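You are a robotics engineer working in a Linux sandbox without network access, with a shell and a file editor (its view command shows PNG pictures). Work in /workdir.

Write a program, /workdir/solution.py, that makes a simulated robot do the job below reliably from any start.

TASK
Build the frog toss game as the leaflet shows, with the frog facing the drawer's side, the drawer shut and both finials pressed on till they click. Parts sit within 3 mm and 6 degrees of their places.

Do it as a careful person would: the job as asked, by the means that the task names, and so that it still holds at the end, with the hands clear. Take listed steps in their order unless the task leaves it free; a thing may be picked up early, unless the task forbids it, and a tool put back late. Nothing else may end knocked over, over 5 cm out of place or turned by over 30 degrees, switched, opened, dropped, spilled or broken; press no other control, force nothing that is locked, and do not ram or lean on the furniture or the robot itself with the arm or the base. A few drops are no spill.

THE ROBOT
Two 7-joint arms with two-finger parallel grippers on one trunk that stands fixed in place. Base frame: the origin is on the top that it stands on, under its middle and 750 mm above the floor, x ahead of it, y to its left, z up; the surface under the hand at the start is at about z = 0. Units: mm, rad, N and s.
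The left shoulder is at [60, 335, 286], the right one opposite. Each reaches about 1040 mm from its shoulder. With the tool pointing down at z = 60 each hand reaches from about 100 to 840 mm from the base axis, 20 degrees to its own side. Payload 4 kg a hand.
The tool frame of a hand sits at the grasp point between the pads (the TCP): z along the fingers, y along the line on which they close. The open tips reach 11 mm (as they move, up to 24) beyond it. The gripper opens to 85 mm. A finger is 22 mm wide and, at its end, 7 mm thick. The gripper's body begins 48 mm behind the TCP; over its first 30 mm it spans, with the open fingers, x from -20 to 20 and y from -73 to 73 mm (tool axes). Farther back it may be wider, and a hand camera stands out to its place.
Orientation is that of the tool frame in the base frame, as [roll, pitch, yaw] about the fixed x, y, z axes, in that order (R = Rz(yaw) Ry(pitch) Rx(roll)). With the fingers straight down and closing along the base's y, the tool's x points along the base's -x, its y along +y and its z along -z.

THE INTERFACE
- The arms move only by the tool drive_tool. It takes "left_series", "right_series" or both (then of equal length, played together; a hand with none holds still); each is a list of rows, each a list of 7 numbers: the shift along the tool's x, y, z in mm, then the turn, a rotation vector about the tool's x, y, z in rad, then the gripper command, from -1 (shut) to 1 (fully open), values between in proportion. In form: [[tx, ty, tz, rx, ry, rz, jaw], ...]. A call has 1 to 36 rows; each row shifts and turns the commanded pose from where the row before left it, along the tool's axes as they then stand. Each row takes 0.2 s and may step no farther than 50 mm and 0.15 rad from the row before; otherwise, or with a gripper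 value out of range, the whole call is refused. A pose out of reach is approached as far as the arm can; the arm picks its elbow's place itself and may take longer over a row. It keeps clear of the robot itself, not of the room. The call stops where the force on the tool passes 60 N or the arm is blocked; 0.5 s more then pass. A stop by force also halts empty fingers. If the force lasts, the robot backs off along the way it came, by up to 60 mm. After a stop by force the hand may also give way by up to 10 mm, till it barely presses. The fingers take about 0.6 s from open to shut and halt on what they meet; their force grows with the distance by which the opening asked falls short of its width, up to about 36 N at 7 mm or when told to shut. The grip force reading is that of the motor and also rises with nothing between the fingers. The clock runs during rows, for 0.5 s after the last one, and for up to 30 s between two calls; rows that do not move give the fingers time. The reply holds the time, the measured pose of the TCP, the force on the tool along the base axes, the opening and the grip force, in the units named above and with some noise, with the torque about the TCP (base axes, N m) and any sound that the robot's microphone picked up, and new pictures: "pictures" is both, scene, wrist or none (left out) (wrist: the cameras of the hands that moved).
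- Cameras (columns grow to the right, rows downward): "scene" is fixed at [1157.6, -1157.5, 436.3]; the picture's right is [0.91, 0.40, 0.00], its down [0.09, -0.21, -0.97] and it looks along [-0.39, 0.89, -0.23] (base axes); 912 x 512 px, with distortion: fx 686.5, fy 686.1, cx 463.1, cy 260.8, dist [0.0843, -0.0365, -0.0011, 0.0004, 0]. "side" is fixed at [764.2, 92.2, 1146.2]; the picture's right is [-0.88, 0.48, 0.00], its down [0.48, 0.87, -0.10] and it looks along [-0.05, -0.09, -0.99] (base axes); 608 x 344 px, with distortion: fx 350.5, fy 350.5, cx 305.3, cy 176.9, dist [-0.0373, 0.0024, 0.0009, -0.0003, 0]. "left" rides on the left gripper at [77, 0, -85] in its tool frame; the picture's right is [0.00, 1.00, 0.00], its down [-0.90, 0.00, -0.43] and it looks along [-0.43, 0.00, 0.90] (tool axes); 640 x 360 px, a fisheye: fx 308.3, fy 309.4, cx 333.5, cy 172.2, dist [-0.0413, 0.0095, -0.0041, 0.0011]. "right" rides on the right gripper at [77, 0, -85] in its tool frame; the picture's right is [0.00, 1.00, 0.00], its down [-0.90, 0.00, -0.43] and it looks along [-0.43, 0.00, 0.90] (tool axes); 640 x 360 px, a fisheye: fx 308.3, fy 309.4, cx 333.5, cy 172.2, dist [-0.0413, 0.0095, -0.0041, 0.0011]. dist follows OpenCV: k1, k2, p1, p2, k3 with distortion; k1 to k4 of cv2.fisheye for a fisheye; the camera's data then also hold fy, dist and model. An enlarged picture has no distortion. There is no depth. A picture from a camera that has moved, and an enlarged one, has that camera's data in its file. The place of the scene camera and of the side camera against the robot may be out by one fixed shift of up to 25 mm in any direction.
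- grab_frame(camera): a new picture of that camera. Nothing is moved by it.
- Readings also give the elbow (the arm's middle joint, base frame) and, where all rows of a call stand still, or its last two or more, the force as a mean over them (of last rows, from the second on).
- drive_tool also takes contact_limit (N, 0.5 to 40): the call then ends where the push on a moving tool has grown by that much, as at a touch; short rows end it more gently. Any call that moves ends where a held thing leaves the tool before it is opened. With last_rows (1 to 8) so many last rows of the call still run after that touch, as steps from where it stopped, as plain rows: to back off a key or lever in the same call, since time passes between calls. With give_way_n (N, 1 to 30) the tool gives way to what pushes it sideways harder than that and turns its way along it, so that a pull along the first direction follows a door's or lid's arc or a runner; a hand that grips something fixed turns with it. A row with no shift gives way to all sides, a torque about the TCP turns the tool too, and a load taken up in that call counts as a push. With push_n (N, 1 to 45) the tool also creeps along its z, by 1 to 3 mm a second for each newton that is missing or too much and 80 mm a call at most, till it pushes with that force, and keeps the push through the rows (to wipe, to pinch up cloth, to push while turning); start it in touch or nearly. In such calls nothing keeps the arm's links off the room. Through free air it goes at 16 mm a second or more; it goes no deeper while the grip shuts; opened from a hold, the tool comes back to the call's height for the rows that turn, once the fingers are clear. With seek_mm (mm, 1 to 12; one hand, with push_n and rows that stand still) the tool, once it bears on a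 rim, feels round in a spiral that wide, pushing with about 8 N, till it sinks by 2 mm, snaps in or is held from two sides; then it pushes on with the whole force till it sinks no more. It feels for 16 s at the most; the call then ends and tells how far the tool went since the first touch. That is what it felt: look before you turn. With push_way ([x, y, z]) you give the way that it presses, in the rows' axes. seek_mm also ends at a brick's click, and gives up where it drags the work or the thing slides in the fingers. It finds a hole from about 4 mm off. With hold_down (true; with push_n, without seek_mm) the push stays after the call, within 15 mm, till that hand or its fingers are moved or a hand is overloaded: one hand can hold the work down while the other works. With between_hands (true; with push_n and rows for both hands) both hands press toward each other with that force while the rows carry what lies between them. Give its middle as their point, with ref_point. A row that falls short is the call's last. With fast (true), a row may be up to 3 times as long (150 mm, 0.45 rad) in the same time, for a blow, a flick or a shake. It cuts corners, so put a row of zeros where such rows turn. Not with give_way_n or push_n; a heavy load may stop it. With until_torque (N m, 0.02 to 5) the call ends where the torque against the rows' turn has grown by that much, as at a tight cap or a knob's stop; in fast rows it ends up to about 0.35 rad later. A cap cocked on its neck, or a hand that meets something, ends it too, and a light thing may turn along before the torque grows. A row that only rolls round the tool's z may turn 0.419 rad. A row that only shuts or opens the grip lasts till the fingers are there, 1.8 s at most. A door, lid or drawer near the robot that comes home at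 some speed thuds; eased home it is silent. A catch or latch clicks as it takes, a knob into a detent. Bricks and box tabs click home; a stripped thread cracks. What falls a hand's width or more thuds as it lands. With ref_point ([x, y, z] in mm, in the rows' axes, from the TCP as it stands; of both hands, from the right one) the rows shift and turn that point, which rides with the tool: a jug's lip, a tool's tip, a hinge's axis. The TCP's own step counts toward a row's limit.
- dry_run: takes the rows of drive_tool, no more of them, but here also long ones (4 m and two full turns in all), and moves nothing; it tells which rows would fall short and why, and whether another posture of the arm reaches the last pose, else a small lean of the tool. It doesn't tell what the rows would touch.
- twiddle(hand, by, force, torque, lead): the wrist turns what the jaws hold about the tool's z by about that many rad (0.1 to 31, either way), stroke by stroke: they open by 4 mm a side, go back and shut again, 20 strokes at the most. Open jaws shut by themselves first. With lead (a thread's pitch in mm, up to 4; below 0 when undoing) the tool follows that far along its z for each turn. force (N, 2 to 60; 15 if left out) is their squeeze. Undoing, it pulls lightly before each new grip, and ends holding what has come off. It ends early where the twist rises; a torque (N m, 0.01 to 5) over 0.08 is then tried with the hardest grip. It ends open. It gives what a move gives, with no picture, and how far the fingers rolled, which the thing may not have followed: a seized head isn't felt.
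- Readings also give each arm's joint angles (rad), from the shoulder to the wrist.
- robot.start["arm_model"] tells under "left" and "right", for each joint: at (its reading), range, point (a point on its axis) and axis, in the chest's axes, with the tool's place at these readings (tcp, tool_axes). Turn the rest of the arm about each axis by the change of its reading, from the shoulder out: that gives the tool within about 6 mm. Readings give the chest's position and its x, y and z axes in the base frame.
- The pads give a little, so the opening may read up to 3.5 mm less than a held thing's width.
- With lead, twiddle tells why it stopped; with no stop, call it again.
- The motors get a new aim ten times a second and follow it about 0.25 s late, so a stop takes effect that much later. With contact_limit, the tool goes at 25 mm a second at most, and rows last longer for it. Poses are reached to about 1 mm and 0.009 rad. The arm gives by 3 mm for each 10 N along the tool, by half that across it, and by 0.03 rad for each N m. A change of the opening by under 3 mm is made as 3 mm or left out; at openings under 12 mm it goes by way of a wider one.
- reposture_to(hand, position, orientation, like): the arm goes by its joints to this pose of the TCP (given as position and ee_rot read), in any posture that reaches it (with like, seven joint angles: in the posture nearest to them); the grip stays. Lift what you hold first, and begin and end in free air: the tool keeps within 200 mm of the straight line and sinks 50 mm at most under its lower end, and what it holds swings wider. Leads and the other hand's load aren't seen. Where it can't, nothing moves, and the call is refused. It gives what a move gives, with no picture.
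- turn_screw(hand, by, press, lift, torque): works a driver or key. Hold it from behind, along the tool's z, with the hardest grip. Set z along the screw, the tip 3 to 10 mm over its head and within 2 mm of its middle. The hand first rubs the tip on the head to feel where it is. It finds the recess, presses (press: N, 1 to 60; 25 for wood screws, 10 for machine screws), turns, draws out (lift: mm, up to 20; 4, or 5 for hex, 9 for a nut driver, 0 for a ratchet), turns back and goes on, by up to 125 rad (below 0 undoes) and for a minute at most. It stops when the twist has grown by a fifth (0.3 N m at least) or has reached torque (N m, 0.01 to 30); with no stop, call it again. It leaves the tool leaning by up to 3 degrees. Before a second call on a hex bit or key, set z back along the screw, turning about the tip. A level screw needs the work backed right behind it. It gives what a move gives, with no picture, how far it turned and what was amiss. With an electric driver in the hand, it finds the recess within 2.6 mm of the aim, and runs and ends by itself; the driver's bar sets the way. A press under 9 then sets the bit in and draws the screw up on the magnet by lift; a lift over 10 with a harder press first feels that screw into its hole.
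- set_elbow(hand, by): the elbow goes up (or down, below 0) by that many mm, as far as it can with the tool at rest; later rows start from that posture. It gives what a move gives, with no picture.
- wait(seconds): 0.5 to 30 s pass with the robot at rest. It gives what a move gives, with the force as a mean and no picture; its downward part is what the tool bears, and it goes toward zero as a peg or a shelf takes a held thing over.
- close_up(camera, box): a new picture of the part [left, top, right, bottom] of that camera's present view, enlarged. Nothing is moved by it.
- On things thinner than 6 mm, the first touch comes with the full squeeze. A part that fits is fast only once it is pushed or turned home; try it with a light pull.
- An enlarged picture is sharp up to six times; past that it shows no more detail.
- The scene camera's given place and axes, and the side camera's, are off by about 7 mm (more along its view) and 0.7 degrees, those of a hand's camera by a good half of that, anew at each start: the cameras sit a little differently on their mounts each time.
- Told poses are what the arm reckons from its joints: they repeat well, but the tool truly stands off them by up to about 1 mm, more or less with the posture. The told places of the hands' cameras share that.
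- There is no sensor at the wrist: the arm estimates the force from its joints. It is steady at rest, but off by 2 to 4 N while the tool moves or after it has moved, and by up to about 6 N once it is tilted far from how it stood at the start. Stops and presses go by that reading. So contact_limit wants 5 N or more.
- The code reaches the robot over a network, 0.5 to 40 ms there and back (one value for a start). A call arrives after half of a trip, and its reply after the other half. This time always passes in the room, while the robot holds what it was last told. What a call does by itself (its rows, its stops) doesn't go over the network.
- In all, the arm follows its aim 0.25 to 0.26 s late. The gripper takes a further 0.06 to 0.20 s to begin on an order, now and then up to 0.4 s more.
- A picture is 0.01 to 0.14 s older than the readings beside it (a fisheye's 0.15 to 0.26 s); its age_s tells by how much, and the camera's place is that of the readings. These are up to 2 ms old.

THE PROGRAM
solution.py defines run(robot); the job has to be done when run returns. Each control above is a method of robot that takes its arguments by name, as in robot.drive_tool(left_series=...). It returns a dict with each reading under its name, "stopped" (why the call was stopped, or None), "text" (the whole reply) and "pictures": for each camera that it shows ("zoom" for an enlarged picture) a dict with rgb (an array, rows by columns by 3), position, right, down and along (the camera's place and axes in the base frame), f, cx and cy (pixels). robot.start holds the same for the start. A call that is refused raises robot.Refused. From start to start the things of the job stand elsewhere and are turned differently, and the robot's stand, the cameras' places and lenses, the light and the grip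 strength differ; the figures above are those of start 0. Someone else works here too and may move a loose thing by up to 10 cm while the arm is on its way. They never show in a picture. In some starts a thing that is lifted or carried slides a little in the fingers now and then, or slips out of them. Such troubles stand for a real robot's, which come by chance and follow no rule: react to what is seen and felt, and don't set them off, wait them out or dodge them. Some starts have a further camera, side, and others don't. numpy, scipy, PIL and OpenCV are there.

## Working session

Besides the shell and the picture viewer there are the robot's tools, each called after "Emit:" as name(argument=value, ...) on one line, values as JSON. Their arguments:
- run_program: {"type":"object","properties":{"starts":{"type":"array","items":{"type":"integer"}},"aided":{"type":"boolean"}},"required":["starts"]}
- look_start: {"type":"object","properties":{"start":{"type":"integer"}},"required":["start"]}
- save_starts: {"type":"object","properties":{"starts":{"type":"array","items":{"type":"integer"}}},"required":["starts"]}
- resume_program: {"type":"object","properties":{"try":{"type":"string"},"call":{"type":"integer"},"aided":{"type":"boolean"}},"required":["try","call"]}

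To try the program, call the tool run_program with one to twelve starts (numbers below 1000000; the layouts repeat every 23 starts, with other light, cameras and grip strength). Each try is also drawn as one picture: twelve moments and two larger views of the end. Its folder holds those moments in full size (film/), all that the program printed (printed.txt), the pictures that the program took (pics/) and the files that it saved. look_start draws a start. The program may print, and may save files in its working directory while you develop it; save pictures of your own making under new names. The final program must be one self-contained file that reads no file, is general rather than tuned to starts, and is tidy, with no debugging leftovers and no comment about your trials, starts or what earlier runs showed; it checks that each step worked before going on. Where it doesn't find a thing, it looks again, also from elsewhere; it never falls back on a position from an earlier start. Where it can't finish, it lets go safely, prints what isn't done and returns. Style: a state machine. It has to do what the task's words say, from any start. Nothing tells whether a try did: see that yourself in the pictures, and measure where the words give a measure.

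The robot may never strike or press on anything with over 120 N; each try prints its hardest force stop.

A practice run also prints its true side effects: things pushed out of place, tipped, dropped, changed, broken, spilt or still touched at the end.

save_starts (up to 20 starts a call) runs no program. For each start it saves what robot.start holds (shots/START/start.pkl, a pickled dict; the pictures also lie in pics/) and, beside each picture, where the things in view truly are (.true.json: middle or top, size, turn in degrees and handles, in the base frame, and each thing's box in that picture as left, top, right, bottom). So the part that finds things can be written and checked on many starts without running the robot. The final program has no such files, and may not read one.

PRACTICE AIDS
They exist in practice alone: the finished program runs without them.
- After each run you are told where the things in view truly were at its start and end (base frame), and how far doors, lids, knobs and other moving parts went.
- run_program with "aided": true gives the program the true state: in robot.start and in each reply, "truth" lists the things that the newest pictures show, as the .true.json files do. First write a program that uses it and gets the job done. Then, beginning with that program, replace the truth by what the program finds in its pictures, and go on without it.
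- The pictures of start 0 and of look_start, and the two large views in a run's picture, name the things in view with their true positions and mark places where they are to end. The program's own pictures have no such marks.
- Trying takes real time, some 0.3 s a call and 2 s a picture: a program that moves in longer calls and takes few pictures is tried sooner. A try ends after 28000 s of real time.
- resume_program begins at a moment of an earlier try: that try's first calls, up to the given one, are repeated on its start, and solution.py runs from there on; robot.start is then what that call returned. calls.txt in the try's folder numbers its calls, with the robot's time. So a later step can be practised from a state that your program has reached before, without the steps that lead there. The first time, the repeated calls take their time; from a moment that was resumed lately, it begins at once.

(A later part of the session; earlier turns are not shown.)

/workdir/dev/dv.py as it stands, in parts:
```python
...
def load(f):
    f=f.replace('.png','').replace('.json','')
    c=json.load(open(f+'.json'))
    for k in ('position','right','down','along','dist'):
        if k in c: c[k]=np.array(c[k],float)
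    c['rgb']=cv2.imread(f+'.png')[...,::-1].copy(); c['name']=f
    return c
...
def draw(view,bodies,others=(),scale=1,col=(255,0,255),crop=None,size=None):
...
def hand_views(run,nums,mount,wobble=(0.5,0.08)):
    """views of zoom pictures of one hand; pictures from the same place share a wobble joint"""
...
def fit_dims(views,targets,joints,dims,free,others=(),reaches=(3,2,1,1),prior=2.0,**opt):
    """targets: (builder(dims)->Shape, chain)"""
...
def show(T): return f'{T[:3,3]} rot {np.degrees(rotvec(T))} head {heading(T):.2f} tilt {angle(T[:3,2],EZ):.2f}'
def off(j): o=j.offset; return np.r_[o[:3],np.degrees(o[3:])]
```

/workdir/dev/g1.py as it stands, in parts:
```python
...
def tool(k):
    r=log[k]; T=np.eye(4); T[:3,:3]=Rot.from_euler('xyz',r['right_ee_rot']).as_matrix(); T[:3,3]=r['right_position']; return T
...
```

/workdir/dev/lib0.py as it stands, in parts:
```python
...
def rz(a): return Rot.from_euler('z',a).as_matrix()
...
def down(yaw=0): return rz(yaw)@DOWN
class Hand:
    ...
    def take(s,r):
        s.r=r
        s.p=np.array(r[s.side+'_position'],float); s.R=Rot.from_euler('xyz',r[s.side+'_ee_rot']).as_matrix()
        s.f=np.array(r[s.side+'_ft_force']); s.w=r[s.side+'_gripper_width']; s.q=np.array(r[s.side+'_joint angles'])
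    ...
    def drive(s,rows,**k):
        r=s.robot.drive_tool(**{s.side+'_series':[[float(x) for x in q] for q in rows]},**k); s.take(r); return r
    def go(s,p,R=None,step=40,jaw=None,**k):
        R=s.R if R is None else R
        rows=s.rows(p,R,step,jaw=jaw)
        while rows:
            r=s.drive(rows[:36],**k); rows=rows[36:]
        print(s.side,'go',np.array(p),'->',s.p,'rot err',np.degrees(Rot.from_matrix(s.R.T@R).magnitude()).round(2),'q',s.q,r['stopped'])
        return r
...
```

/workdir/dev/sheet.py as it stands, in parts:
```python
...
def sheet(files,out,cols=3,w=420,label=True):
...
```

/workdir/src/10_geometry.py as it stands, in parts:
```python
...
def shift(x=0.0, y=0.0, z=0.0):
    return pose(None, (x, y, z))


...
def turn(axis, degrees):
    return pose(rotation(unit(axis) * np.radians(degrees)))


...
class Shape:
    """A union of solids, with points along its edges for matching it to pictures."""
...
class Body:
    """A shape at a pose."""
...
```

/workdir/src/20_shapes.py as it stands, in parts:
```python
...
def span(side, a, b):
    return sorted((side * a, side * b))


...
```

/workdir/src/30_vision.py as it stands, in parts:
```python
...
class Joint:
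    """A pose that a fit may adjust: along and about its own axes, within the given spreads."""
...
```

View /workdir/start0/pics/000_scene.png

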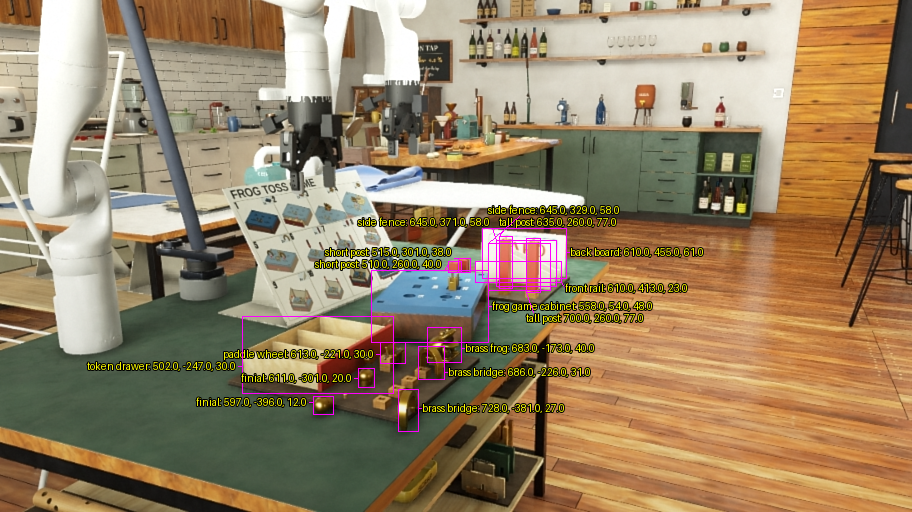

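```bash
cd /workdir && head -60 alltruth.txt; ls shots/0 shots/0/pics; python3 -c "
import json
t=json.load(open('shots/0/pics/000_scene.true.json'))
print(json.dumps(t)[:1500])"; cat dev/sheet.py
```

```text
== 0 ['scene', 'right', 'left', 'side'] [420.0, 185.0, 327.7] [431.0, -161.5, 295.8] [-0.1, -0.1, 285.7] [ 1157.6 -1157.5   436.3]
   back board [610.0, 455.0, 61.0] [221.0, 6.0, 106.0] 180.0 0 [8.0, 114.0] 
   brass bridge [686.0, -226.0, 31.0] [51.0, 12.0, 46.0] 155.0 0 [8.0, 55.0] 
   brass bridge [728.0, -381.0, 27.0] [51.0, 12.0, 46.0] -81.0 11 [0.0, 55.0] 
   brass frog [683.0, -173.0, 40.0] [46.0, 58.0, 58.0] 88.0 0 [11.0, 70.0] 
   finial [597.0, -396.0, 12.0] [24.0, 24.0, 24.0] -4.0 82 [-2.0, 25.0] 
   finial [611.0, -301.0, 20.0] [24.0, 24.0, 24.0] 88.0 0 [8.0, 32.0] 
   frog game cabinet [558.0, 54.0, 48.0] [260.0, 190.0, 96.0] 105.0 0 [0.0, 96.0] 
   front rail [610.0, 413.0, 23.0] [221.0, 6.0, 30.0] 180.0 0 [8.0, 38.0] 
   paddle wheel [613.0, -221.0, 30.0] [52.0, 32.0, 32.0] 88.0 15 [11.0, 50.0] 
   short post [510.0, 260.0, 40.0] [22.0, 22.0, 60.0] 90.0 0 [10.0, 70.0] 
   short post [515.0, 301.0, 38.0] [22.0, 22.0, 60.0] 5.0 0 [8.0, 68.0] 
   side fence [645.0, 329.0, 58.0] [151.0, 6.0, 100.0] 180.0 0 [8.0, 108.0] 
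   side fence [645.0, 371.0, 58.0] [151.0, 6.0, 100.0] 180.0 0 [8.0, 108.0] 
   tall post [635.0, 260.0, 77.0] [22.0, 22.0, 133.0] 90.0 0 [10.0, 143.0] 
   tall post [700.0, 260.0, 77.0] [22.0, 22.0, 133.0] 90.0 0 [10.0, 143.0] 
   token drawer [502.0, -247.0, 30.0] [210.0, 183.0, 44.0] 88.0 0 [8.0, 52.0] 
== 1 ['scene', 'right', 'left', 'side'] [352.0, 133.6, 373.5] [377.9, -262.6, 376.2] [-0.1, -0.0, 285.8] [1116.7 -703.9  407.4]
   back board [577.0, 404.0, 61.0] [221.0, 6.0, 106.0] 175.0 0 [8.0, 114.0] 
   brass bridge [587.0, -375.0, 31.0] [51.0, 12.0, 46.0] -30.0 0 [8.0, 55.0] 
   brass bridge [688.0, -274.0, 23.0] [51.0, 12.0, 46.0] 98.0 0 [0.0, 47.0] 
   brass frog [633.0, -225.0, 40.0] [46.0, 58.0, 58.0] 90.0 0 [11.0, 70.0] 
   finial [665.0, -335.0, 20.0] [24.0, 24.0, 24.0] 41.0 0 [8.0, 32.0] 
   finial [677.0, -446.0, 12.0] [24.0, 24.0, 24.0] -18.0 0 [0.0, 24.0] 
   frog game cabinet [457.0, -11.0, 48.0] [260.0, 190.0, 96.0] 148.0 0 [0.0, 96.0] 
   front rail [573.0, 363.0, 23.0] [221.0, 6.0, 30.0] 175.0 0 [8.0, 38.0] 
   paddle wheel [564.0, -275.0, 30.0] [52.0, 32.0, 32.0] 90.0 15 [11.0, 50.0] 
   short post [427.0, 305.0, 38.0] [22.0, 22.0, 60.0] 135.0 0 [8.0, 68.0] 
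   short post [560.0, 119.0, 11.0] [22.0, 22.0, 60.0] 52.0 90 [0.0, 22.0] 
   side fence [601.0, 276.0, 58.0] [151.0, 6.0, 100.0] 175.0 0 [8.0, 108.0] 
   side fence [604.0, 318.0, 58.0] [151.0, 6.0, 100.0] 175.0 0 [8.0, 108.0] 
   tall post [584.0, 208.0, 77.0] [22.0, 22.0, 133.0] 85.0 0 [10.0, 143.0] 
   tall post [649.0, 202.0, 77.0] [22.0, 22.0, 133.0] 85.0 0 [10.0, 143.0] 
   token drawer [454.0, -305.0, 30.0] [210.0, 183.0, 44.0] 90.0 0 [8.0, 52.0] 
== 2 ['scene', 'right', 'left', 'side'] [424.1, 177.4, 297.1] [424.9, -176.1, 365.8] [0.1, 0.0, 285.8] [1166.6  688.4  421.1]
   back board [552.0, 420.0, 61.0] [221.0, 6.0, 106.0] 180.0 0 [8.0, 114.0] 
   brass bridge [635.0, -332.0, 31.0] [51.0, 12.0, 46.0] -67.0 0 [8.0, 55.0] 
   brass bridge [644.0, -415.0, 27.0] [51.0, 12.0, 46.0] 133.0 11 [0.0, 55.0] 
   brass frog [631.0, -196.0, 37.0] [46.0, 58.0, 58.0] 17.0 0 [8.0, 67.0] 
   finial [586.0, -432.0, 20.0] [24.0, 24.0, 24.0] -162.0 0 [8.0, 32.0] 
   finial [634.0, -281.0, 20.0] [24.0, 24.0, 24.0] 85.0 0 [8.0, 32.0] 
   frog game cabinet [461.0, 22.0, 48.0] [260.0, 190.0, 96.0] 10.0 0 [0.0, 96.0] 
   front rail [552.0, 378.0, 23.0] [221.0, 6.0, 30.0] 180.0 0 [8.0, 38.0] 
   paddle wheel [529.0, -271.0, 30.0] [52.0, 32.0, 32.0] 88.0 15 [11.0, 50.0] 
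   short post [441.0, 352.0, 38.0] [22.0, 22.0, 60.0] 83.0 0 [8.0, 68.0] 
   short post [480.0, 284.0, 38.0] [22.0, 22.0, 60.0] -78.0 0 [8.0, 68.0] 
   side fence [586.0, 294.0, 58.0] [151.0, 6.0, 100.0] 180.0 0 [8.0, 108.0] 
   side fence [586.0, 336.0, 58.0] [151.0, 6.0, 100.0] 180.0 0 [8.0, 108.0] 
   tall post [575.0, 225.0, 77.0] [22.0, 22.0, 133.0] 90.0 0 [10.0, 143.0] 
   tall post [640.0, 224.0, 77.0] [22.0, 22.0, 133.0] 90.0 0 [10.0, 143.0] 
   token drawer [418.0, -297.0, 30.0] [210.0, 183.0, 44.0] 88.0 0 [8.0, 52.0] 
== 3 ['scene', 'right', 'left', 'side'] [359.5, 111.1, 373.1] [479.9, -254.2, 297.8] [-0.0, 0.0, 285.8] [1417.7  576.7  370.2]
   back board [586.0, 444.0, 61.0] [221.0, 6.0, 106.0] 177.0 0 [8.0, 114.0] 
   brass bridge [672.0, -254.0, 34.0] [51.0, 12.0, 46.0] 90.0 0 [11.0, 58.0] 
   brass bridge [693.0, -393.0, 27.0] [51.0, 12.0, 46.0] 66.0 11 [0.0, 55.0] 
   brass frog [749.0, -180.0, 30.0] [46.0, 58.0, 58.0] -27.0 35 [-7.0, 67.0] 
   finial [598.0, -397.0, 12.0] [24.0, 24.0, 24.0] 107.0 0 [0.0, 24.0] 
   finial [715.0, -244.0, 20.0] [24.0, 24.0, 24.0] -104.0 0 [8.0, 32.0] 
   frog game cabinet [597.0, 57.0, 48.0] [260.0, 190.0, 96.0] -14.0 0 [0.0, 96.0] 
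   front rail [584.0, 402.0, 23.0] [221.0, 6.0, 30.0] 177.0 0 [8.0, 38.0] 
shots/0:
pics
start.pkl

shots/0/pics:
000_left.json
000_left.png
000_left.true.json
000_right.json
000_right.png
000_right.true.json
000_scene.json
000_scene.png
000_scene.true.json
000_side.json
000_side.png
000_side.true.json
{"time_s": 0.0, "things": [{"name": "frog game cabinet", "centre": [558.0, 54.0, 48.0], "size": [260.0, 190.0, 96.0], "yaw": 105.0, "tilt": 0, "foot_top_z": [0.0, 96.0], "box": [371, 270, 488, 342]}, {"name": "short post", "centre": [510.0, 260.0, 40.0], "size": [22.0, 22.0, 60.0], "yaw": 90.0, "tilt": 0, "foot_top_z": [10.0, 70.0], "box": [448, 261, 461, 272]}, {"name": "short post", "centre": [515.0, 301.0, 38.0], "size": [22.0, 22.0, 60.0], "yaw": 5.0, "tilt": 0, "foot_top_z": [8.0, 68.0], "box": [458, 258, 470, 272]}, {"name": "tall post", "centre": [635.0, 260.0, 77.0], "size": [22.0, 22.0, 133.0], "yaw": 90.0, "tilt": 0, "foot_top_z": [10.0, 143.0], "box": [499, 236, 512, 288]}, {"name": "tall post", "centre": [700.0, 260.0, 77.0], "size": [22.0, 22.0, 133.0], "yaw": 90.0, "tilt": 0, "foot_top_z": [10.0, 143.0], "box": [526, 238, 540, 292]}, {"name": "back board", "centre": [610.0, 455.0, 61.0], "size": [221.0, 6.0, 106.0], "yaw": 180.0, "tilt": 0, "foot_top_z": [8.0, 114.0], "box": [482, 228, 566, 278]}, {"name": "front rail", "centre": [610.0, 413.0, 23.0], "size": [221.0, 6.0, 30.0], "yaw": 180.0, "tilt": 0, "foot_top_z": [8.0, 38.0], "box": [475, 261, 561, 282]}, {"name": "side fence", "centre": [645.0, 371.0, 58.0], "size": [151.0, 6.0, 100.0], "yaw": 180.0, "tilt": 0, "foot_top_z": [8.0, 108.0], "box": [496, 240, 556, 286]}, {"name": "side fence", "centre": [645.0, 329.0, 58.0], "size": [151.0, 6.0, 100.0], "yaw": 180.0, "tilt": 0, "foot_top_z": [8.0, 108.0], "box
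import sys,cv2,numpy as np,glob
def sheet(files,out,cols=3,w=420,label=True):
    ims=[]
    for f in files:
        im=cv2.imread(f) if isinstance(f,str) else f
        im=cv2.resize(im,(w,int(im.shape[0]*w/im.shape[1])),interpolation=cv2.INTER_AREA)
        if label and isinstance(f,str): cv2.putText(im,f.split('/')[-1][:-4],(3,14),0,0.45,(255,0,255),1)
        ims.append(im)
    rows=[]
    for i in range(0,len(ims),cols):
        r=ims[i:i+cols]; h=max(x.shape[0] for x in r)
        r=[np.pad(x,((0,h-x.shape[0]),(0,0),(0,0))) for x in r]+[np.zeros((h,w,3),np.uint8)]*(cols-len(r))
        rows.append(np.hstack(r))
    cv2.imwrite(out,np.vstack(rows))
if __name__=='__main__':
    sheet(sys.argv[4:],sys.argv[1],int(sys.argv[2]),int(sys.argv[3]))
```

```bash
cd /workdir && cat > dev/t1.py <<'EOF'
def run(robot):
    L=Hand(robot,'left'); R=Hand(robot,'right'); A=np.array
    # start 2: cabinet 461,22 yaw 10, opening toward -y
    C=A([461,22,0.]); Rc=rz(np.radians(10))
    def cab(x,y,z=0): return C+Rc@np.array([x,y,z])
    L.go([380,330,330])
    R.go([450,-160,280],down(np.radians(-90)))
    R.go([450,-100,250],down(np.radians(-170)))
    jaw=lambda w:w/42.5-1
    R.go(cab(0,0,150),down(np.radians(-170)),jaw=jaw(57))
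    R.take(robot.wait(seconds=1)); robot.grab_frame(camera='right')
    R.go(cab(0,0,100)); print(R.w)
    r=R.go(cab(0,0,78),contact_limit=8); print(r['text'])
    r=R.drive([[0,0,0,0,0,0,-1]]*4); R.jaw=-1; print(R.w,R.r['right_gripper_force'])
    R.take(robot.wait(seconds=1)); print(R.f)
    for z in (81,84,87,90,94,98):
        R.go(cab(0,0,z)); R.take(robot.wait(seconds=1)); print(z,R.p,R.f,R.r['right_torque'],R.w)
        if R.f[2]<-30: break
    robot.grab_frame(camera='scene')
    R.go(cab(60,0,z),down(np.radians(-130)),step=15)
    R.take(robot.wait(seconds=1));print(R.f,R.r['right_torque'],R.w)
    R.go(cab(60,0,78),contact_limit=10)
    R.drive([[0,0,0,0,0,0,jaw(57)]]*4); R.jaw=jaw(57)
    R.go(R.p+[0,0,100])
EOF
cat dev/lib0.py dev/t1.py > solution.py
```

```text
(no output)
```

Emit:
run_program(starts=[2])

```text
start 2: the program ran to its end; ended at 37 s after 28 calls; force stops 0; side effects: none; picture: runs/013_start2/film.png
truly, at the start (base frame, mm): frog game cabinet middle [461.0, 22.0, 48.0], turned 10.0 degrees; short post middle [441.0, 352.0, 38.0], turned 83.0 degrees; short post middle [480.0, 284.0, 38.0], turned -78.0 degrees; tall post middle [575.0, 225.0, 77.0], turned 90.0 degrees; tall post middle [640.0, 224.0, 77.0], turned 90.0 degrees; back board middle [552.0, 420.0, 61.0], turned 180.0 degrees; front rail middle [552.0, 378.0, 23.0], turned 180.0 degrees; side fence middle [586.0, 336.0, 58.0], turned 180.0 degrees; side fence middle [586.0, 294.0, 58.0], turned 180.0 degrees; brass bridge middle [644.0, -415.0, 27.0], turned 133.0 degrees; brass bridge middle [635.0, -332.0, 31.0], turned -67.0 degrees; brass frog middle [631.0, -196.0, 37.0], turned 17.0 degrees; paddle wheel middle [529.0, -271.0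, 30.0], turned 88.0 degrees; token drawer middle [418.0, -297.0, 30.0], turned 88.0 degrees; finial middle [586.0, -432.0, 20.0], turned -162.0 degrees; finial middle [634.0, -281.0, 20.0], turned 85.0 degrees
truly, at the end (base frame, mm): frog game cabinet middle [521.0, 33.0, 51.0], turned 50.0 degrees; short post middle [441.0, 352.0, 38.0], turned 83.0 degrees; short post middle [480.0, 284.0, 38.0], turned -78.0 degrees; tall post middle [575.0, 225.0, 77.0], turned 90.0 degrees; tall post middle [640.0, 224.0, 77.0], turned 90.0 degrees; back board middle [552.0, 420.0, 61.0], turned 180.0 degrees; front rail middle [552.0, 378.0, 23.0], turned 180.0 degrees; side fence middle [586.0, 336.0, 58.0], turned 180.0 degrees; side fence middle [586.0, 294.0, 58.0], turned 180.0 degrees; brass bridge middle [644.0, -415.0, 27.0], turned 133.0 degrees; brass bridge middle [635.0, -332.0, 31.0], turned -67.0 degrees; brass frog middle [631.0, -196.0, 37.0], turned 17.0 degrees; paddle wheel middle [529.0, -271.0, 30.0], turned 88.0 degrees; token drawer middle [418.0, -297.0, 30.0], turned 88.0 degrees; finial middle [586.0, -432.0, 20.0], turned -162.0 degrees; finial middle [634.0, -281.0, 20.0], turned 85.0 degrees
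.14  1.06 -0.65] None
right go [461.  22. 100.] -> [461.6  22.3  99.7] rot err 0.06 q [ 0.62  0.74 -0.17  1.48  0.15  0.93 -0.66] None
57.2
right go [461.  22.  78.] -> [460.8  21.3  77.8] rot err 0.0 q [ 0.62  0.78 -0.17  1.5   0.15  0.88 -0.67] None
clock: 12.8
left_position: [380.3, 330.1, 330.0]
left_ee_rot: [3.141, 0.0, 3.14]
left_ft_force: [-0.8, -0.3, 0.1]
left_torque: [-0.16, -0.16, 0.04]
left_gripper_width: 85.2
left_gripper_force: 0.1
left_joint angles: [-0.927, 0.098, -0.998, 1.73, 0.084, 1.36, 3.054]
left_elbow: [74.9, 364.1, 705.0]
right_position: [460.8, 21.3, 77.8]
right_ee_rot: [3.14, -0.004, 0.173]
right_ft_force: [0.5, 0.5, 1.7]
right_torque: [-0.23, 0.04, 0.07]
right_gripper_width: 57.2
right_gripper_force: 0.0
right_joint angles: [0.621, 0.777, -0.166, 1.499, 0.155, 0.878, -0.667]
right_elbow: [302.2, -163.0, 587.0]
right joints allow a turn about the tool's z of: [3.316, -4.363]
chest position: [0.1, 0.0, 285.8]
chest axes: [[1.0, 0.0, 0.0], [0.0, 1.0, 0.0], [0.0, 0.0, 1.0]]
53.2 45.0
[1.8 3.4 2.2]
right go [461.  22.  81.] -> [460.3  21.5  78.3] rot err 0.21 q [ 0.62  0.78 -0.17  1.5   0.15  0.88 -0.66] None
81 [461.8  21.7  78.4] [ 1.9 -0.2 -3.4] [-0.25, 0.55, 0.08] 53.2
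right go [461.  22.  84.] -> [460.5  21.9  86.7] rot err 0.13 q [ 0.62  0.76 -0.17  1.49  0.15  0.9  -0.67] None
84 [460.3  21.7  86.2] [-1.1 -0.3 -8. ] [-0.26, -0.31, -0.06] 53.2
right go [461.  22.  87.] -> [460.9  22.6  87.1] rot err 0.0 q [ 0.62  0.76 -0.17  1.49  0.15  0.9  -0.67] None
87 [460.7  22.4  87. ] [-0.6  0.6 -8. ] [-0.4, -0.19, -0.01] 53.2
right go [461.  22.  90.] -> [461.8  21.6  90.3] rot err 0.0 q [ 0.62  0.76 -0.17  1.49  0.15  0.91 -0.66] None
90 [461.6  21.5  89.9] [-1.4  1.9 -8.9] [-0.61, -0.22, 0.06] 53.2
right go [461.  22.  94.] -> [461.   22.7  94.7] rot err 0.0 q [ 0.62  0.75 -0.17  1.48  0.15  0.92 -0.66] None
94 [461.1  22.7  94. ] [-0.6  0.6 -7.5] [-0.52, -0.19, -0.04] 53.2
right go [461.  22.  98.] -> [460.4  21.6  98.2] rot err 0.0 q [ 0.62  0.74 -0.17  1.48  0.15  0.93 -0.66] None
98 [460.3  21.7  97.9] [ 0.6  0.  -6.7] [-0.42, 0.04, -0.11] 53.2
right go [520.09  32.42  98.  ] -> [520.4  31.8  98.1] rot err 0.76 q [ 0.5   0.87 -0.34  1.25  0.3   1.06 -0.01] None
[ 1.3  0.2 -8.2] [-0.24, 0.0, 0.04] 53.2
right go [520.09  32.42  78.  ] -> [520.3  32.6  81. ] rot err 0.6 q [ 0.49  0.89 -0.34  1.27  0.3   1.02  0.01] None
right go [519.9  32.5 181. ] -> [519.7  33.9 178.9] rot err 0.34 q [ 0.49  0.79 -0.36  1.14  0.26  1.25  0.04] None
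```

```bash
cd /workdir
python3 dev/sheet.py view/a.png 3 500 runs/012_start2/pics/00[567]_*.png runs/012_start2/pics/01[012]_*.png; cat dev/f_cab.py; sed -n 1,30p dev/pm.py
```

```text
from dv import *
def cab(d):
    z=d['top']; S=[box(130,95,(z-d['slab'],z),BLUE),box(130,95,(0,z-d['slab']),WOOD)]
    def hole(x,y,a,b): S.append(box((x-a/2,x+a/2),(y-b/2,y+b/2),(z-.3,z+.02),DARK))
    for s in (-1,1):
        for t in (-1,1):
            hole(s*d['px'],t*d['py'],d['pw'],d['pw']); hole(s*d['bx']+t*d['bs'],d['by'],d['bw'],d['bl'])
            S.append(box(np.sort([s*d['k0'],s*d['k1']]),np.sort([d['wy']+t*d['slot'],d['wy']+t*d['kw']]),(z,d['kt']),BRASS))
        S.append(box(np.sort([s*d['k0'],s*d['k1']]),(d['wy']-d['slot'],d['wy']+d['slot']),(z,d['ks']),BRASS))
        S.append(lathe([(d['r'],z-.3),(d['r'],z+.02)],DARK,shift(s*d['bx'],d['by'])))
        S.append(lathe([(d['r'],z-.3),(d['r'],z+.02)],DARK,shift(s*d['rx'],d['ry'])))
    hole(0,d['fy'],d['fw'],d['fl']); hole(0,d['wy'],d['ww'],d['wl'])
    return Shape(S,2.0)
D=dict(top=67,slab=14,px=116,py=81,pw=12.8,bx=64,bs=21,by=-36,bw=6.8,bl=8.8,k0=16,k1=21,wy=-40,slot=3,kw=8,kt=96,ks=84,r=12.5,rx=68,ry=36,fy=36,fw=24.8,fl=16.8,ww=26.8,wl=28.8)
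if __name__=='__main__':
    mount=Joint(np.eye(4),4,0.5)
    vs,js=hand_views(8,[*range(6,13),*range(16,24),*range(27,34),*range(38,45),47,48,49,51],mount)
    C=Joint(shift(558,54,0)@turn(EZ,105),(5,5,.01),(.01,.01,2))
    b=Body(cab(D),C.T)
    t=time.time(); print(fit([v for v in vs if v.name in(6,16,27,38)],[(b,[C])],[C,mount],reaches=(12,8,4,2)),time.time()-t,show(C.T),off(mount))
    bs=fit_dims(vs,[(cab,[C])],[C,mount]+js,D,list(D))
    print(show(C.T),off(mount)); [print(off(j)) for j in js]
    sheet([draw(v,bs) for v in vs if v.name in (9,12,47,51)],'/workdir/view/a.png',2,640)
from dv import *
def btray(d):
    S=[box((d['x0'],d['x1']),(d['y0'],d['y1']),(0,8),BROWN)]
    for x in (d['p0'],d['p1']): S.append(lathe([(d['pr'],8),(d['pr'],d['ph']-1),(d['pr']-1,d['ph'])],WOOD,shift(x,0),12))
    for c in (d['b0'],d['b1']):
        for s in (-21,21):
            S+= [box(d['bw'],d['bl'],(8,d['bh']),WOOD,shift(c+s,d['by'])),box(d['hw'],d['hl'],(d['bh']-.3,d['bh']+.02),DARK,shift(c+s,d['by']))]
    S+=[box(d['fw'],d['fl'],(8,d['fh']),WOOD,shift(d['fx'],d['fy']))]
    for s in (-1,1):
        xs=np.sort([s*d['w0'],s*d['w1']])
        S.append(box(xs,d['wl'],(8,d['ws']),WOOD))
        for t in (-1,1): S.append(box(xs,np.sort([t*d['wg'],t*d['wl']]),(d['ws']-1,d['wh']),WOOD))
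    return Shape(S,1.5)
BT=dict(x0=-160,x1=96,y0=-112,y1=205,p0=-80,p1=-135,pr=2.4,ph=15,b0=-36,b1=-116,by=-66,bw=9,bl=10,bh=20,hw=3.5,hl=4.5,fw=18,fl=14,fh=21,fx=50,fy=-66,w0=15,w1=25,wl=9,ws=27,wg=3,wh=32)
def wheel(d):
    S=[lathe([(d['ar']-1,-d['al']),(d['ar'],1-d['al']),(d['ar'],d['al']-1),(d['ar']-1,d['al'])],WHITE,turn(EY,90),12),
       box(d['pw'],d['pr'],d['pt'],BRASS),box(d['pw'],d['pt'],d['pr'],BRASS)]
    return Shape(S,1.0)
WH=dict(ar=2.5,al=26,pw=13,pr=16,pt=1.2)
def drawer(d):
    # origin: bottom, middle of the front panel's back; +y into the cabinet
    w,L,h,t=d['w'],d['L'],d['h'],d['t']
    S=[box(d['fw'],(-d['ft'],0),(d['f0'],d['f1']),RED),box(w,(0,L-1),(0,d['floor']),WOOD)]
    for s in (-1,1):
        S.append(box(np.sort([s*w,s*(w-t)]),(0,L-t),(0,h),WOOD)); S.append(box(np.sort([s*d['d0'],s*d['d1']]),(0,L-t),(0,d['dh']),WOOD))
    S.append(Solid(np.vstack([corners(w,(L-t,L-d['cl']),(0,h)),corners(w-d['cw'],(L,L),(d['cb'],h-d['ch']))[[0,1,4,5]]]),WOOD))
    K=shift(0,-d['ft'],d['kz'])@turn(EX,90)
    S+=[lathe([(d['sr'],0),(d['sr'],d['k0']+1)],BRASS,K,16),lathe([(d['kr']-1,d['k0']),(d['kr'],d['k0']+1),(d['kr'],d['k1']-2),(d['kr']-2,d['k1'])],BRASS,K,20)]
    return Shape(S,2.5)
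DR=dict(w=100,L=152,h=38,t=5,fw=105,ft=8,f0=0,f1=44,floor=4,d0=31,d1=35,dh=35,cl=4,cw=3,cb=1,ch=2,kz=22,sr=4.5,k0=11,k1=23,kr=9.5)
```

View /workdir/view/a.png

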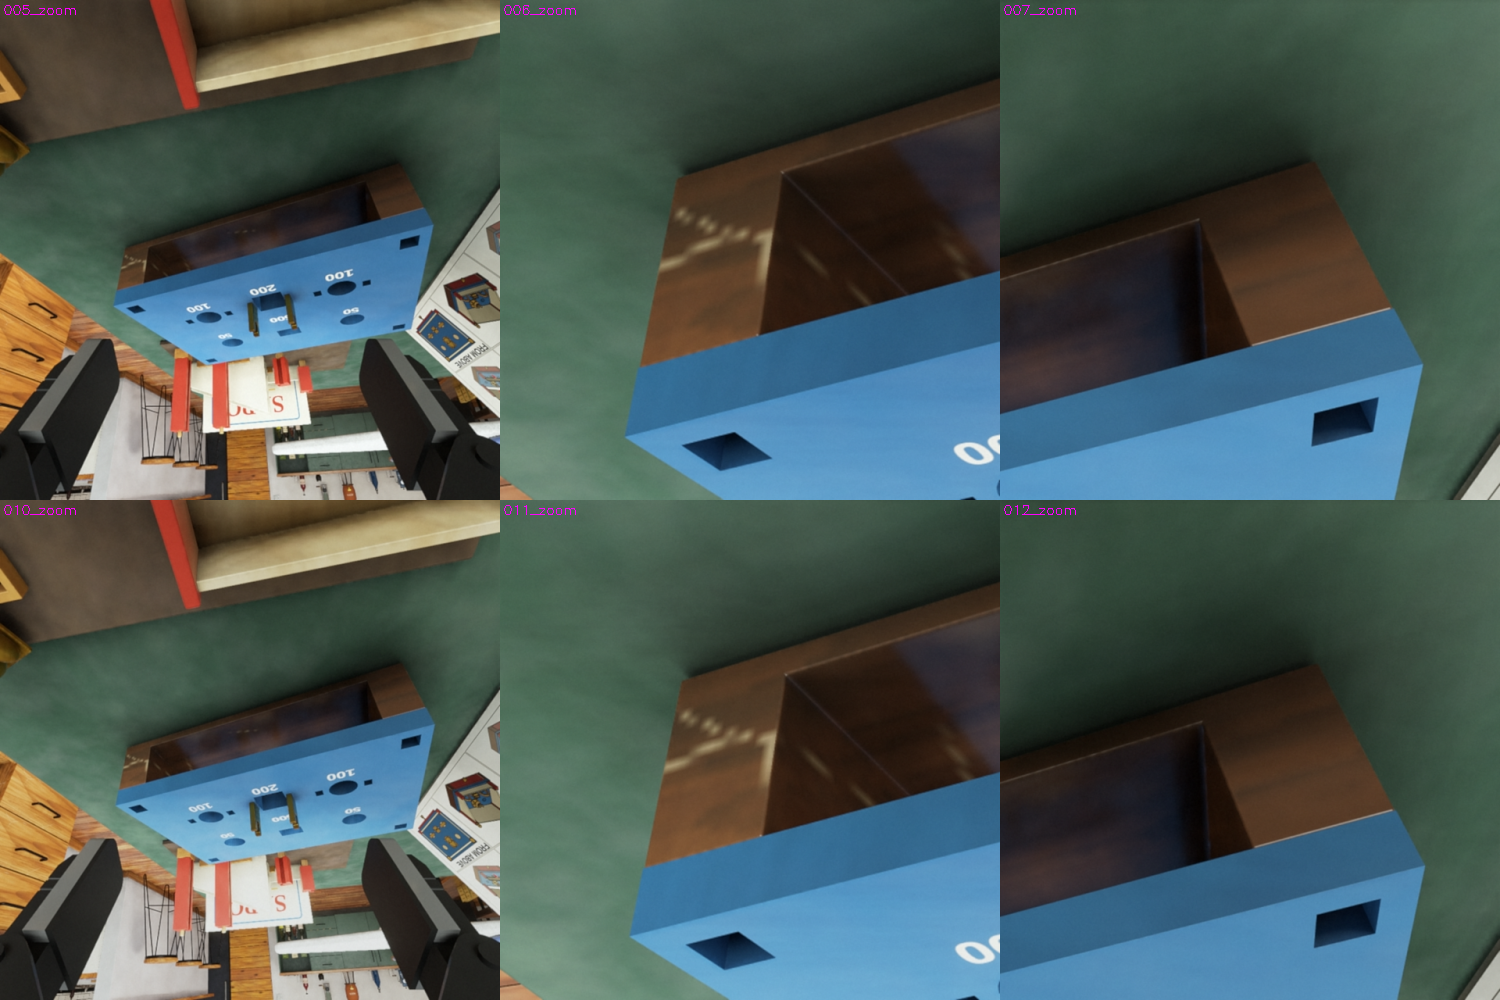

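```bash
cd /workdir && cat > dev/t1.py <<'EOF'
def run(robot):
    L=Hand(robot,'left'); R=Hand(robot,'right'); A=np.array
    t0=time.time()
    R.go([450,-160,280],down(np.radians(-90)))
    R.go([330,-500,100]); 
    for i in range(4):
        R.take(robot.wait(seconds=0.5)); print('wait',R.p)
    p0=R.p.copy(); R0=R.R.copy(); c=np.zeros(3)
    def step(d,n=1,**k):
        nonlocal c
        c=c+d
        rows=[list(R0.T@A(d,float))+[0,0,0,-1]]+[[0,0,0,0,0,0,-1]]*(n-1)
        r=R.drive(rows,**k); a=R.p-p0-c
        R.take(robot.wait(seconds=1.0)); print('cmd',c,'err',a,'settled',R.p-p0-c,np.degrees(Rot.from_matrix(R.R@R0.T).as_rotvec()),R.f,r['stopped'])
    for d in [(0,0,0)]+[(0.3,0,0)]*4+[(-0.3,0,0)]*4+[(0,0.5,0)]*3+[(0,-0.5,0)]*3+[(0,0,-20),(0,0,20),(30,0,0),(-30,0,0),(0,30,0),(0,-30,0),(0,0,-45),(0,0,-20)]: step(A(d,float))
    step(A([0,0,-30.]),contact_limit=8)
    step(A([0,0,0.]));step(A([0,0,-1.]));step(A([0,0,-1.]));step(A([0,0,-2.]));step(A([0,0,20.]))
    print(robot.dry_run(right_series=[[0,0,-100,0,0,0,1],[0,600,0,0,0,0,1]])['text'][:600])
    print(time.time()-t0)
EOF
cat dev/lib0.py dev/t1.py > solution.py
```

```text
(no output)
```

Emit:
run_program(starts=[0])

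```text
start 0: the program ran to its end; ended at 77 s after 65 calls; force stops 0; side effects: none; picture: runs/014_start0/film.png
truly, at the start (base frame, mm): frog game cabinet middle [558.0, 54.0, 48.0], turned 105.0 degrees; short post middle [510.0, 260.0, 40.0], turned 90.0 degrees; short post middle [515.0, 301.0, 38.0], turned 5.0 degrees; tall post middle [635.0, 260.0, 77.0], turned 90.0 degrees; tall post middle [700.0, 260.0, 77.0], turned 90.0 degrees; back board middle [610.0, 455.0, 61.0], turned 180.0 degrees; front rail middle [610.0, 413.0, 23.0], turned 180.0 degrees; side fence middle [645.0, 371.0, 58.0], turned 180.0 degrees; side fence middle [645.0, 329.0, 58.0], turned 180.0 degrees; brass bridge middle [728.0, -381.0, 27.0], turned -81.0 degrees; brass bridge middle [686.0, -226.0, 31.0], turned 155.0 degrees; brass frog middle [683.0, -173.0, 40.0], turned 88.0 degrees; paddle wheel middle [613.0, -221.0, 30.0], turned 88.0 degrees; token drawer middle [502.0, -247.0, 30.0], turned 88.0 degrees; finial middle [597.0, -396.0, 12.0], turned -4.0 degrees; finial middle [611.0, -301.0, 20.0], turned 88.0 degrees
truly, at the end (base frame, mm): frog game cabinet middle [558.0, 54.0, 48.0], turned 105.0 degrees; short post middle [510.0, 260.0, 40.0], turned 90.0 degrees; short post middle [515.0, 301.0, 38.0], turned 5.0 degrees; tall post middle [635.0, 260.0, 77.0], turned 90.0 degrees; tall post middle [700.0, 260.0, 77.0], turned 90.0 degrees; back board middle [610.0, 455.0, 61.0], turned 180.0 degrees; front rail middle [610.0, 413.0, 23.0], turned 180.0 degrees; side fence middle [645.0, 371.0, 58.0], turned 180.0 degrees; side fence middle [645.0, 329.0, 58.0], turned 180.0 degrees; brass bridge middle [728.0, -381.0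, 27.0], turned -81.0 degrees; brass bridge middle [686.0, -226.0, 31.0], turned 155.0 degrees; brass frog middle [683.0, -173.0, 40.0], turned 88.0 degrees; paddle wheel middle [613.0, -221.0, 30.0], turned 88.0 degrees; token drawer middle [502.0, -247.0, 30.0], turned 88.0 degrees; finial middle [597.0, -396.0, 12.0], turned -4.0 degrees; finial middle [611.0, -301.0, 20.0], turned 88.0 degrees
  0.4 -0.3] [0. 0. 0.] [ 0.6 -0.4  0.8] None
cmd [-0.  0.  0.] err [ 0.2  0.  -0.1] settled [ 0.2  0.  -0.1] [0. 0. 0.] [1.1 0.2 0.3] None
cmd [-0.   0.5  0. ] err [ 0.2 -0.5 -0.1] settled [ 0.2 -0.4 -0.1] [0. 0. 0.] [1.5 0.3 0.2] None
cmd [-0.  1.  0.] err [0.5 0.2 0. ] settled [0.5 0.1 0.1] [0. 0. 0.] [ 1.1  0.5 -0.3] None
cmd [-0.   1.5  0. ] err [ 0.5 -0.4  0.1] settled [ 0.5 -0.4  0.1] [0. 0. 0.] [ 1.3  0.6 -0.4] None
cmd [-0.  1.  0.] err [0.5 0.1 0.1] settled [0.5 0.1 0.1] [0. 0. 0.] [ 1.1  0.4 -0.2] None
cmd [-0.   0.5  0. ] err [0.5 0.6 0.1] settled [0.6 0.6 0.1] [0. 0. 0.] [ 1.   0.4 -0.3] None
cmd [-0.  0.  0.] err [ 0.3 -0.3 -0.3] settled [ 0.3 -0.2 -0.3] [0. 0. 0.] [ 0.6  0.1 -1.3] None
cmd [ -0.   0. -20.] err [-0.2  0.7  0.3] settled [ 0.4 -0.2 -0.1] [0. 0. 0.] [0.  0.6 1.3] None
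cmd [-0.  0.  0.] err [ 0.5 -0.4 -0.1] settled [0.2 0.3 0.1] [0. 0. 0.] [ 0.  -0.9 -0.3] None
cmd [30.  0.  0.] err [-0.4  0.2 -0.4] settled [-0.5  0.1 -0.1] [0. 0. 0.] [-0.8 -0.2  0.3] None
cmd [0. 0. 0.] err [0.7 0.5 0. ] settled [ 0.7  0.5 -0.2] [-0.   -0.    0.06] [-0.1 -1.3  0. ] None
cmd [ 0. 30.  0.] err [-0.3  0.  -0.5] settled [-0.2 -0.1 -0.5] [-0.   -0.    0.06] [ 0.4 -0.3  0.4] None
cmd [0. 0. 0.] err [ 0.2 -0.5 -0.2] settled [ 0.3 -0.3 -0.2] [-0.   -0.    0.06] [ 0.   0.4 -0.9] None
cmd [  0.   0. -45.] err [ 0.7  0.  -0.1] settled [0.6 0.1 0. ] [0. 0. 0.] [ 0.4 -0.2  0.1] None
cmd [  0.   0. -65.] err [ 0.5 -0.3  0.2] settled [ 0.6 -0.2  0.2] [0. 0. 0.] [-0.8  0.2 -1. ] None
cmd [  0.   0. -95.] err [ 0.4  0.2 19.1] settled [ 0.4  0.  19.1] [-0.   -0.    0.06] [-0.4  0.6  0.6] stopped in row 1 (right hand): the force on the tool changed by as much as was asked; the commanded pose now lies on the row's line, as far along as the tool got
cmd [  0.   0. -95.] err [ 0.4  0.  19.1] settled [ 0.4  0.  19.1] [-0.   -0.    0.06] [-0.5  0.5  0.6] None
cmd [  0.   0. -96.] err [ 0.4  0.  20.1] settled [ 0.4  0.  20.1] [-0.   -0.    0.06] [-0.8  0.7  2.9] None
cmd [  0.   0. -97.] err [ 0.4  0.  21. ] settled [ 0.4  0.  21. ] [-0.   -0.    0.06] [-1.   1.   5.6] None
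cmd [  0.   0. -99.] err [ 0.4  0.  23. ] settled [ 0.4  0.  23. ] [ 0.   -0.11  0.06] [-1.7  1.6 10.7] None
cmd [  0.   0. -79.] err [ 0.5  0.  18.5] settled [ 0.6  0.  18.3] [-0.   -0.    0.06] [ 0.9  0.4 -0.3] None
right hand would fall short: row 2 (row 2: joint 4 at its end (1 is at the shoulder); short by 174.0 mm and 0.0 rad; no clear posture reaches the last pose from here)
120.27413010597229
```

```bash
cd /workdir; head -12 runs/014*/printed.txt
```

```text
right go [ 450 -160  280] -> [ 449.9 -160.5  280.5] rot err 0.23 q [ 0.1   0.34 -0.42  1.57  0.14  1.27  1.02] None
right go [ 330 -500  100] -> [ 331.2 -500.4  100. ] rot err 0.21 q [-0.72  0.39 -0.2   2.2   0.14  0.56  1.99] None
wait [ 331.3 -500.3  100.1]
wait [ 331.3 -500.3  100. ]
wait [ 331.3 -500.3  100.1]
wait [ 331.3 -500.3  100.1]
cmd [0. 0. 0.] err [ 0.1  0.  -0.1] settled [ 0.1  0.  -0.1] [0. 0. 0.] [ 0.9 -0.7  0.5] None
cmd [0.3 0.  0. ] err [-0.2  0.  -0.1] settled [-0.2  0.  -0.1] [0. 0. 0.] [ 0.5 -0.7  0.4] None
cmd [0.6 0.  0. ] err [ 0.6  0.4 -0.3] settled [ 0.5  0.3 -0.3] [0. 0. 0.] [ 0.9 -0.6  0.7] None
cmd [0.9 0.  0. ] err [ 0.2  0.4 -0.3] settled [ 0.2  0.4 -0.3] [0. 0. 0.] [ 0.6 -0.4  0.7] None
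cmd [1.2 0.  0. ] err [-0.1  0.3 -0.3] settled [-0.1  0.4 -0.3] [0. 0. 0.] [ 0.6 -0.5  0.9] None
cmd [0.9 0.  0. ] err [ 0.2  0.4 -0.3] settled [ 0.2  0.4 -0.3] [0. 0. 0.] [ 0.8 -0.4  0.7] None
```

```bash
cd /workdir
cat > dev/f5.py <<'EOF'
from dv import *
import f_cab
def cab(d):
    s=f_cab.cab(d).solids; z=d['top']-d['slab']
    del s[1]
    s+=[box(130,95,(0,d['fz']),WOOD),box(130,(85,95),(0,z),WOOD)]+[box(span(k,d['ow'],130),95,(0,z),WOOD) for k in (-1,1)]
    return Shape(s,2.0)
D=dict(f_cab.D,top=66,slab=16,k0=15,k1=20,kt=94,ks=83,fz=6,ow=101)
mount=Joint(np.eye(4),4,0.5)
vs,js=hand_views(12,[5,6,7,10,11,12],mount)
C=Joint(shift(461,22,0)@turn(EZ,10),(5,5,3),(.2,.2,2))
b=Body(cab(D),C.T)
print(fit(vs,[(b,[C])],[C,mount],reaches=(8,4,2)),show(C.T),off(mount))
bs=fit_dims(vs,[(cab,[C])],[C,mount]+js,D,['top','slab','fz','ow','kt'])
print(show(C.T),off(mount))
sheet([draw(v,bs) for v in vs if v.name in (6,7)],'/workdir/view/a.png',2,640)
print(SHAPES.keys())
EOF
cd dev && python3 f5.py; cd ..; cat > dev/t1.py <<'EOF'
def run(robot):
    t0=time.time(); print('begin',t0%10000)
    L=Hand(robot,'left'); R=Hand(robot,'right'); A=np.array
    for i in range(2):
        R.go(R.p+[0,-150,0],step=10); print(time.time()-t0,R.r['clock'])
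        R.go(R.p+[0,150,0],step=50); print(time.time()-t0,R.r['clock'])
    r=robot.wait(seconds=10); print(time.time()-t0,r['clock'])
    for i in range(4):
        r=robot.close_up(camera='right',box=[100,0,300,200]); print(time.time()-t0,r.get('clock'),r['pictures']['zoom']['age_s'])
    r=robot.grab_frame(camera='right'); print(time.time()-t0,r.get('clock'),r.keys())
    print('end',time.time()%10000)
EOF
cat dev/lib0.py dev/t1.py > solution.py
```

```text
[0.9341552976572439] [460.37  16.16   1.68] rot [ 0.06 -0.02  9.51] head 9.51 tilt 0.07 [ 0.06 -0.4   4.8   0.41 -0.04  0.05]
top=65.74(0.11) slab=16.10(0.08) fz=7.39(0.13) ow=101.14(0.10) kt=92.69(0.61)
found 0.84 rms 0.191
[460.56  16.27   1.95] rot [ 0.04 -0.    9.6 ] head 9.60 tilt 0.04 [ 0.1  -0.87  5.02  0.26 -0.07  0.04]
dict_keys(['cabinet', 'drawer', 'frog', 'wheel', 'bridge', 'tall post', 'short post', 'back board', 'front rail', 'side fence', 'finial', 'brass tray', 'wood tray'])
```

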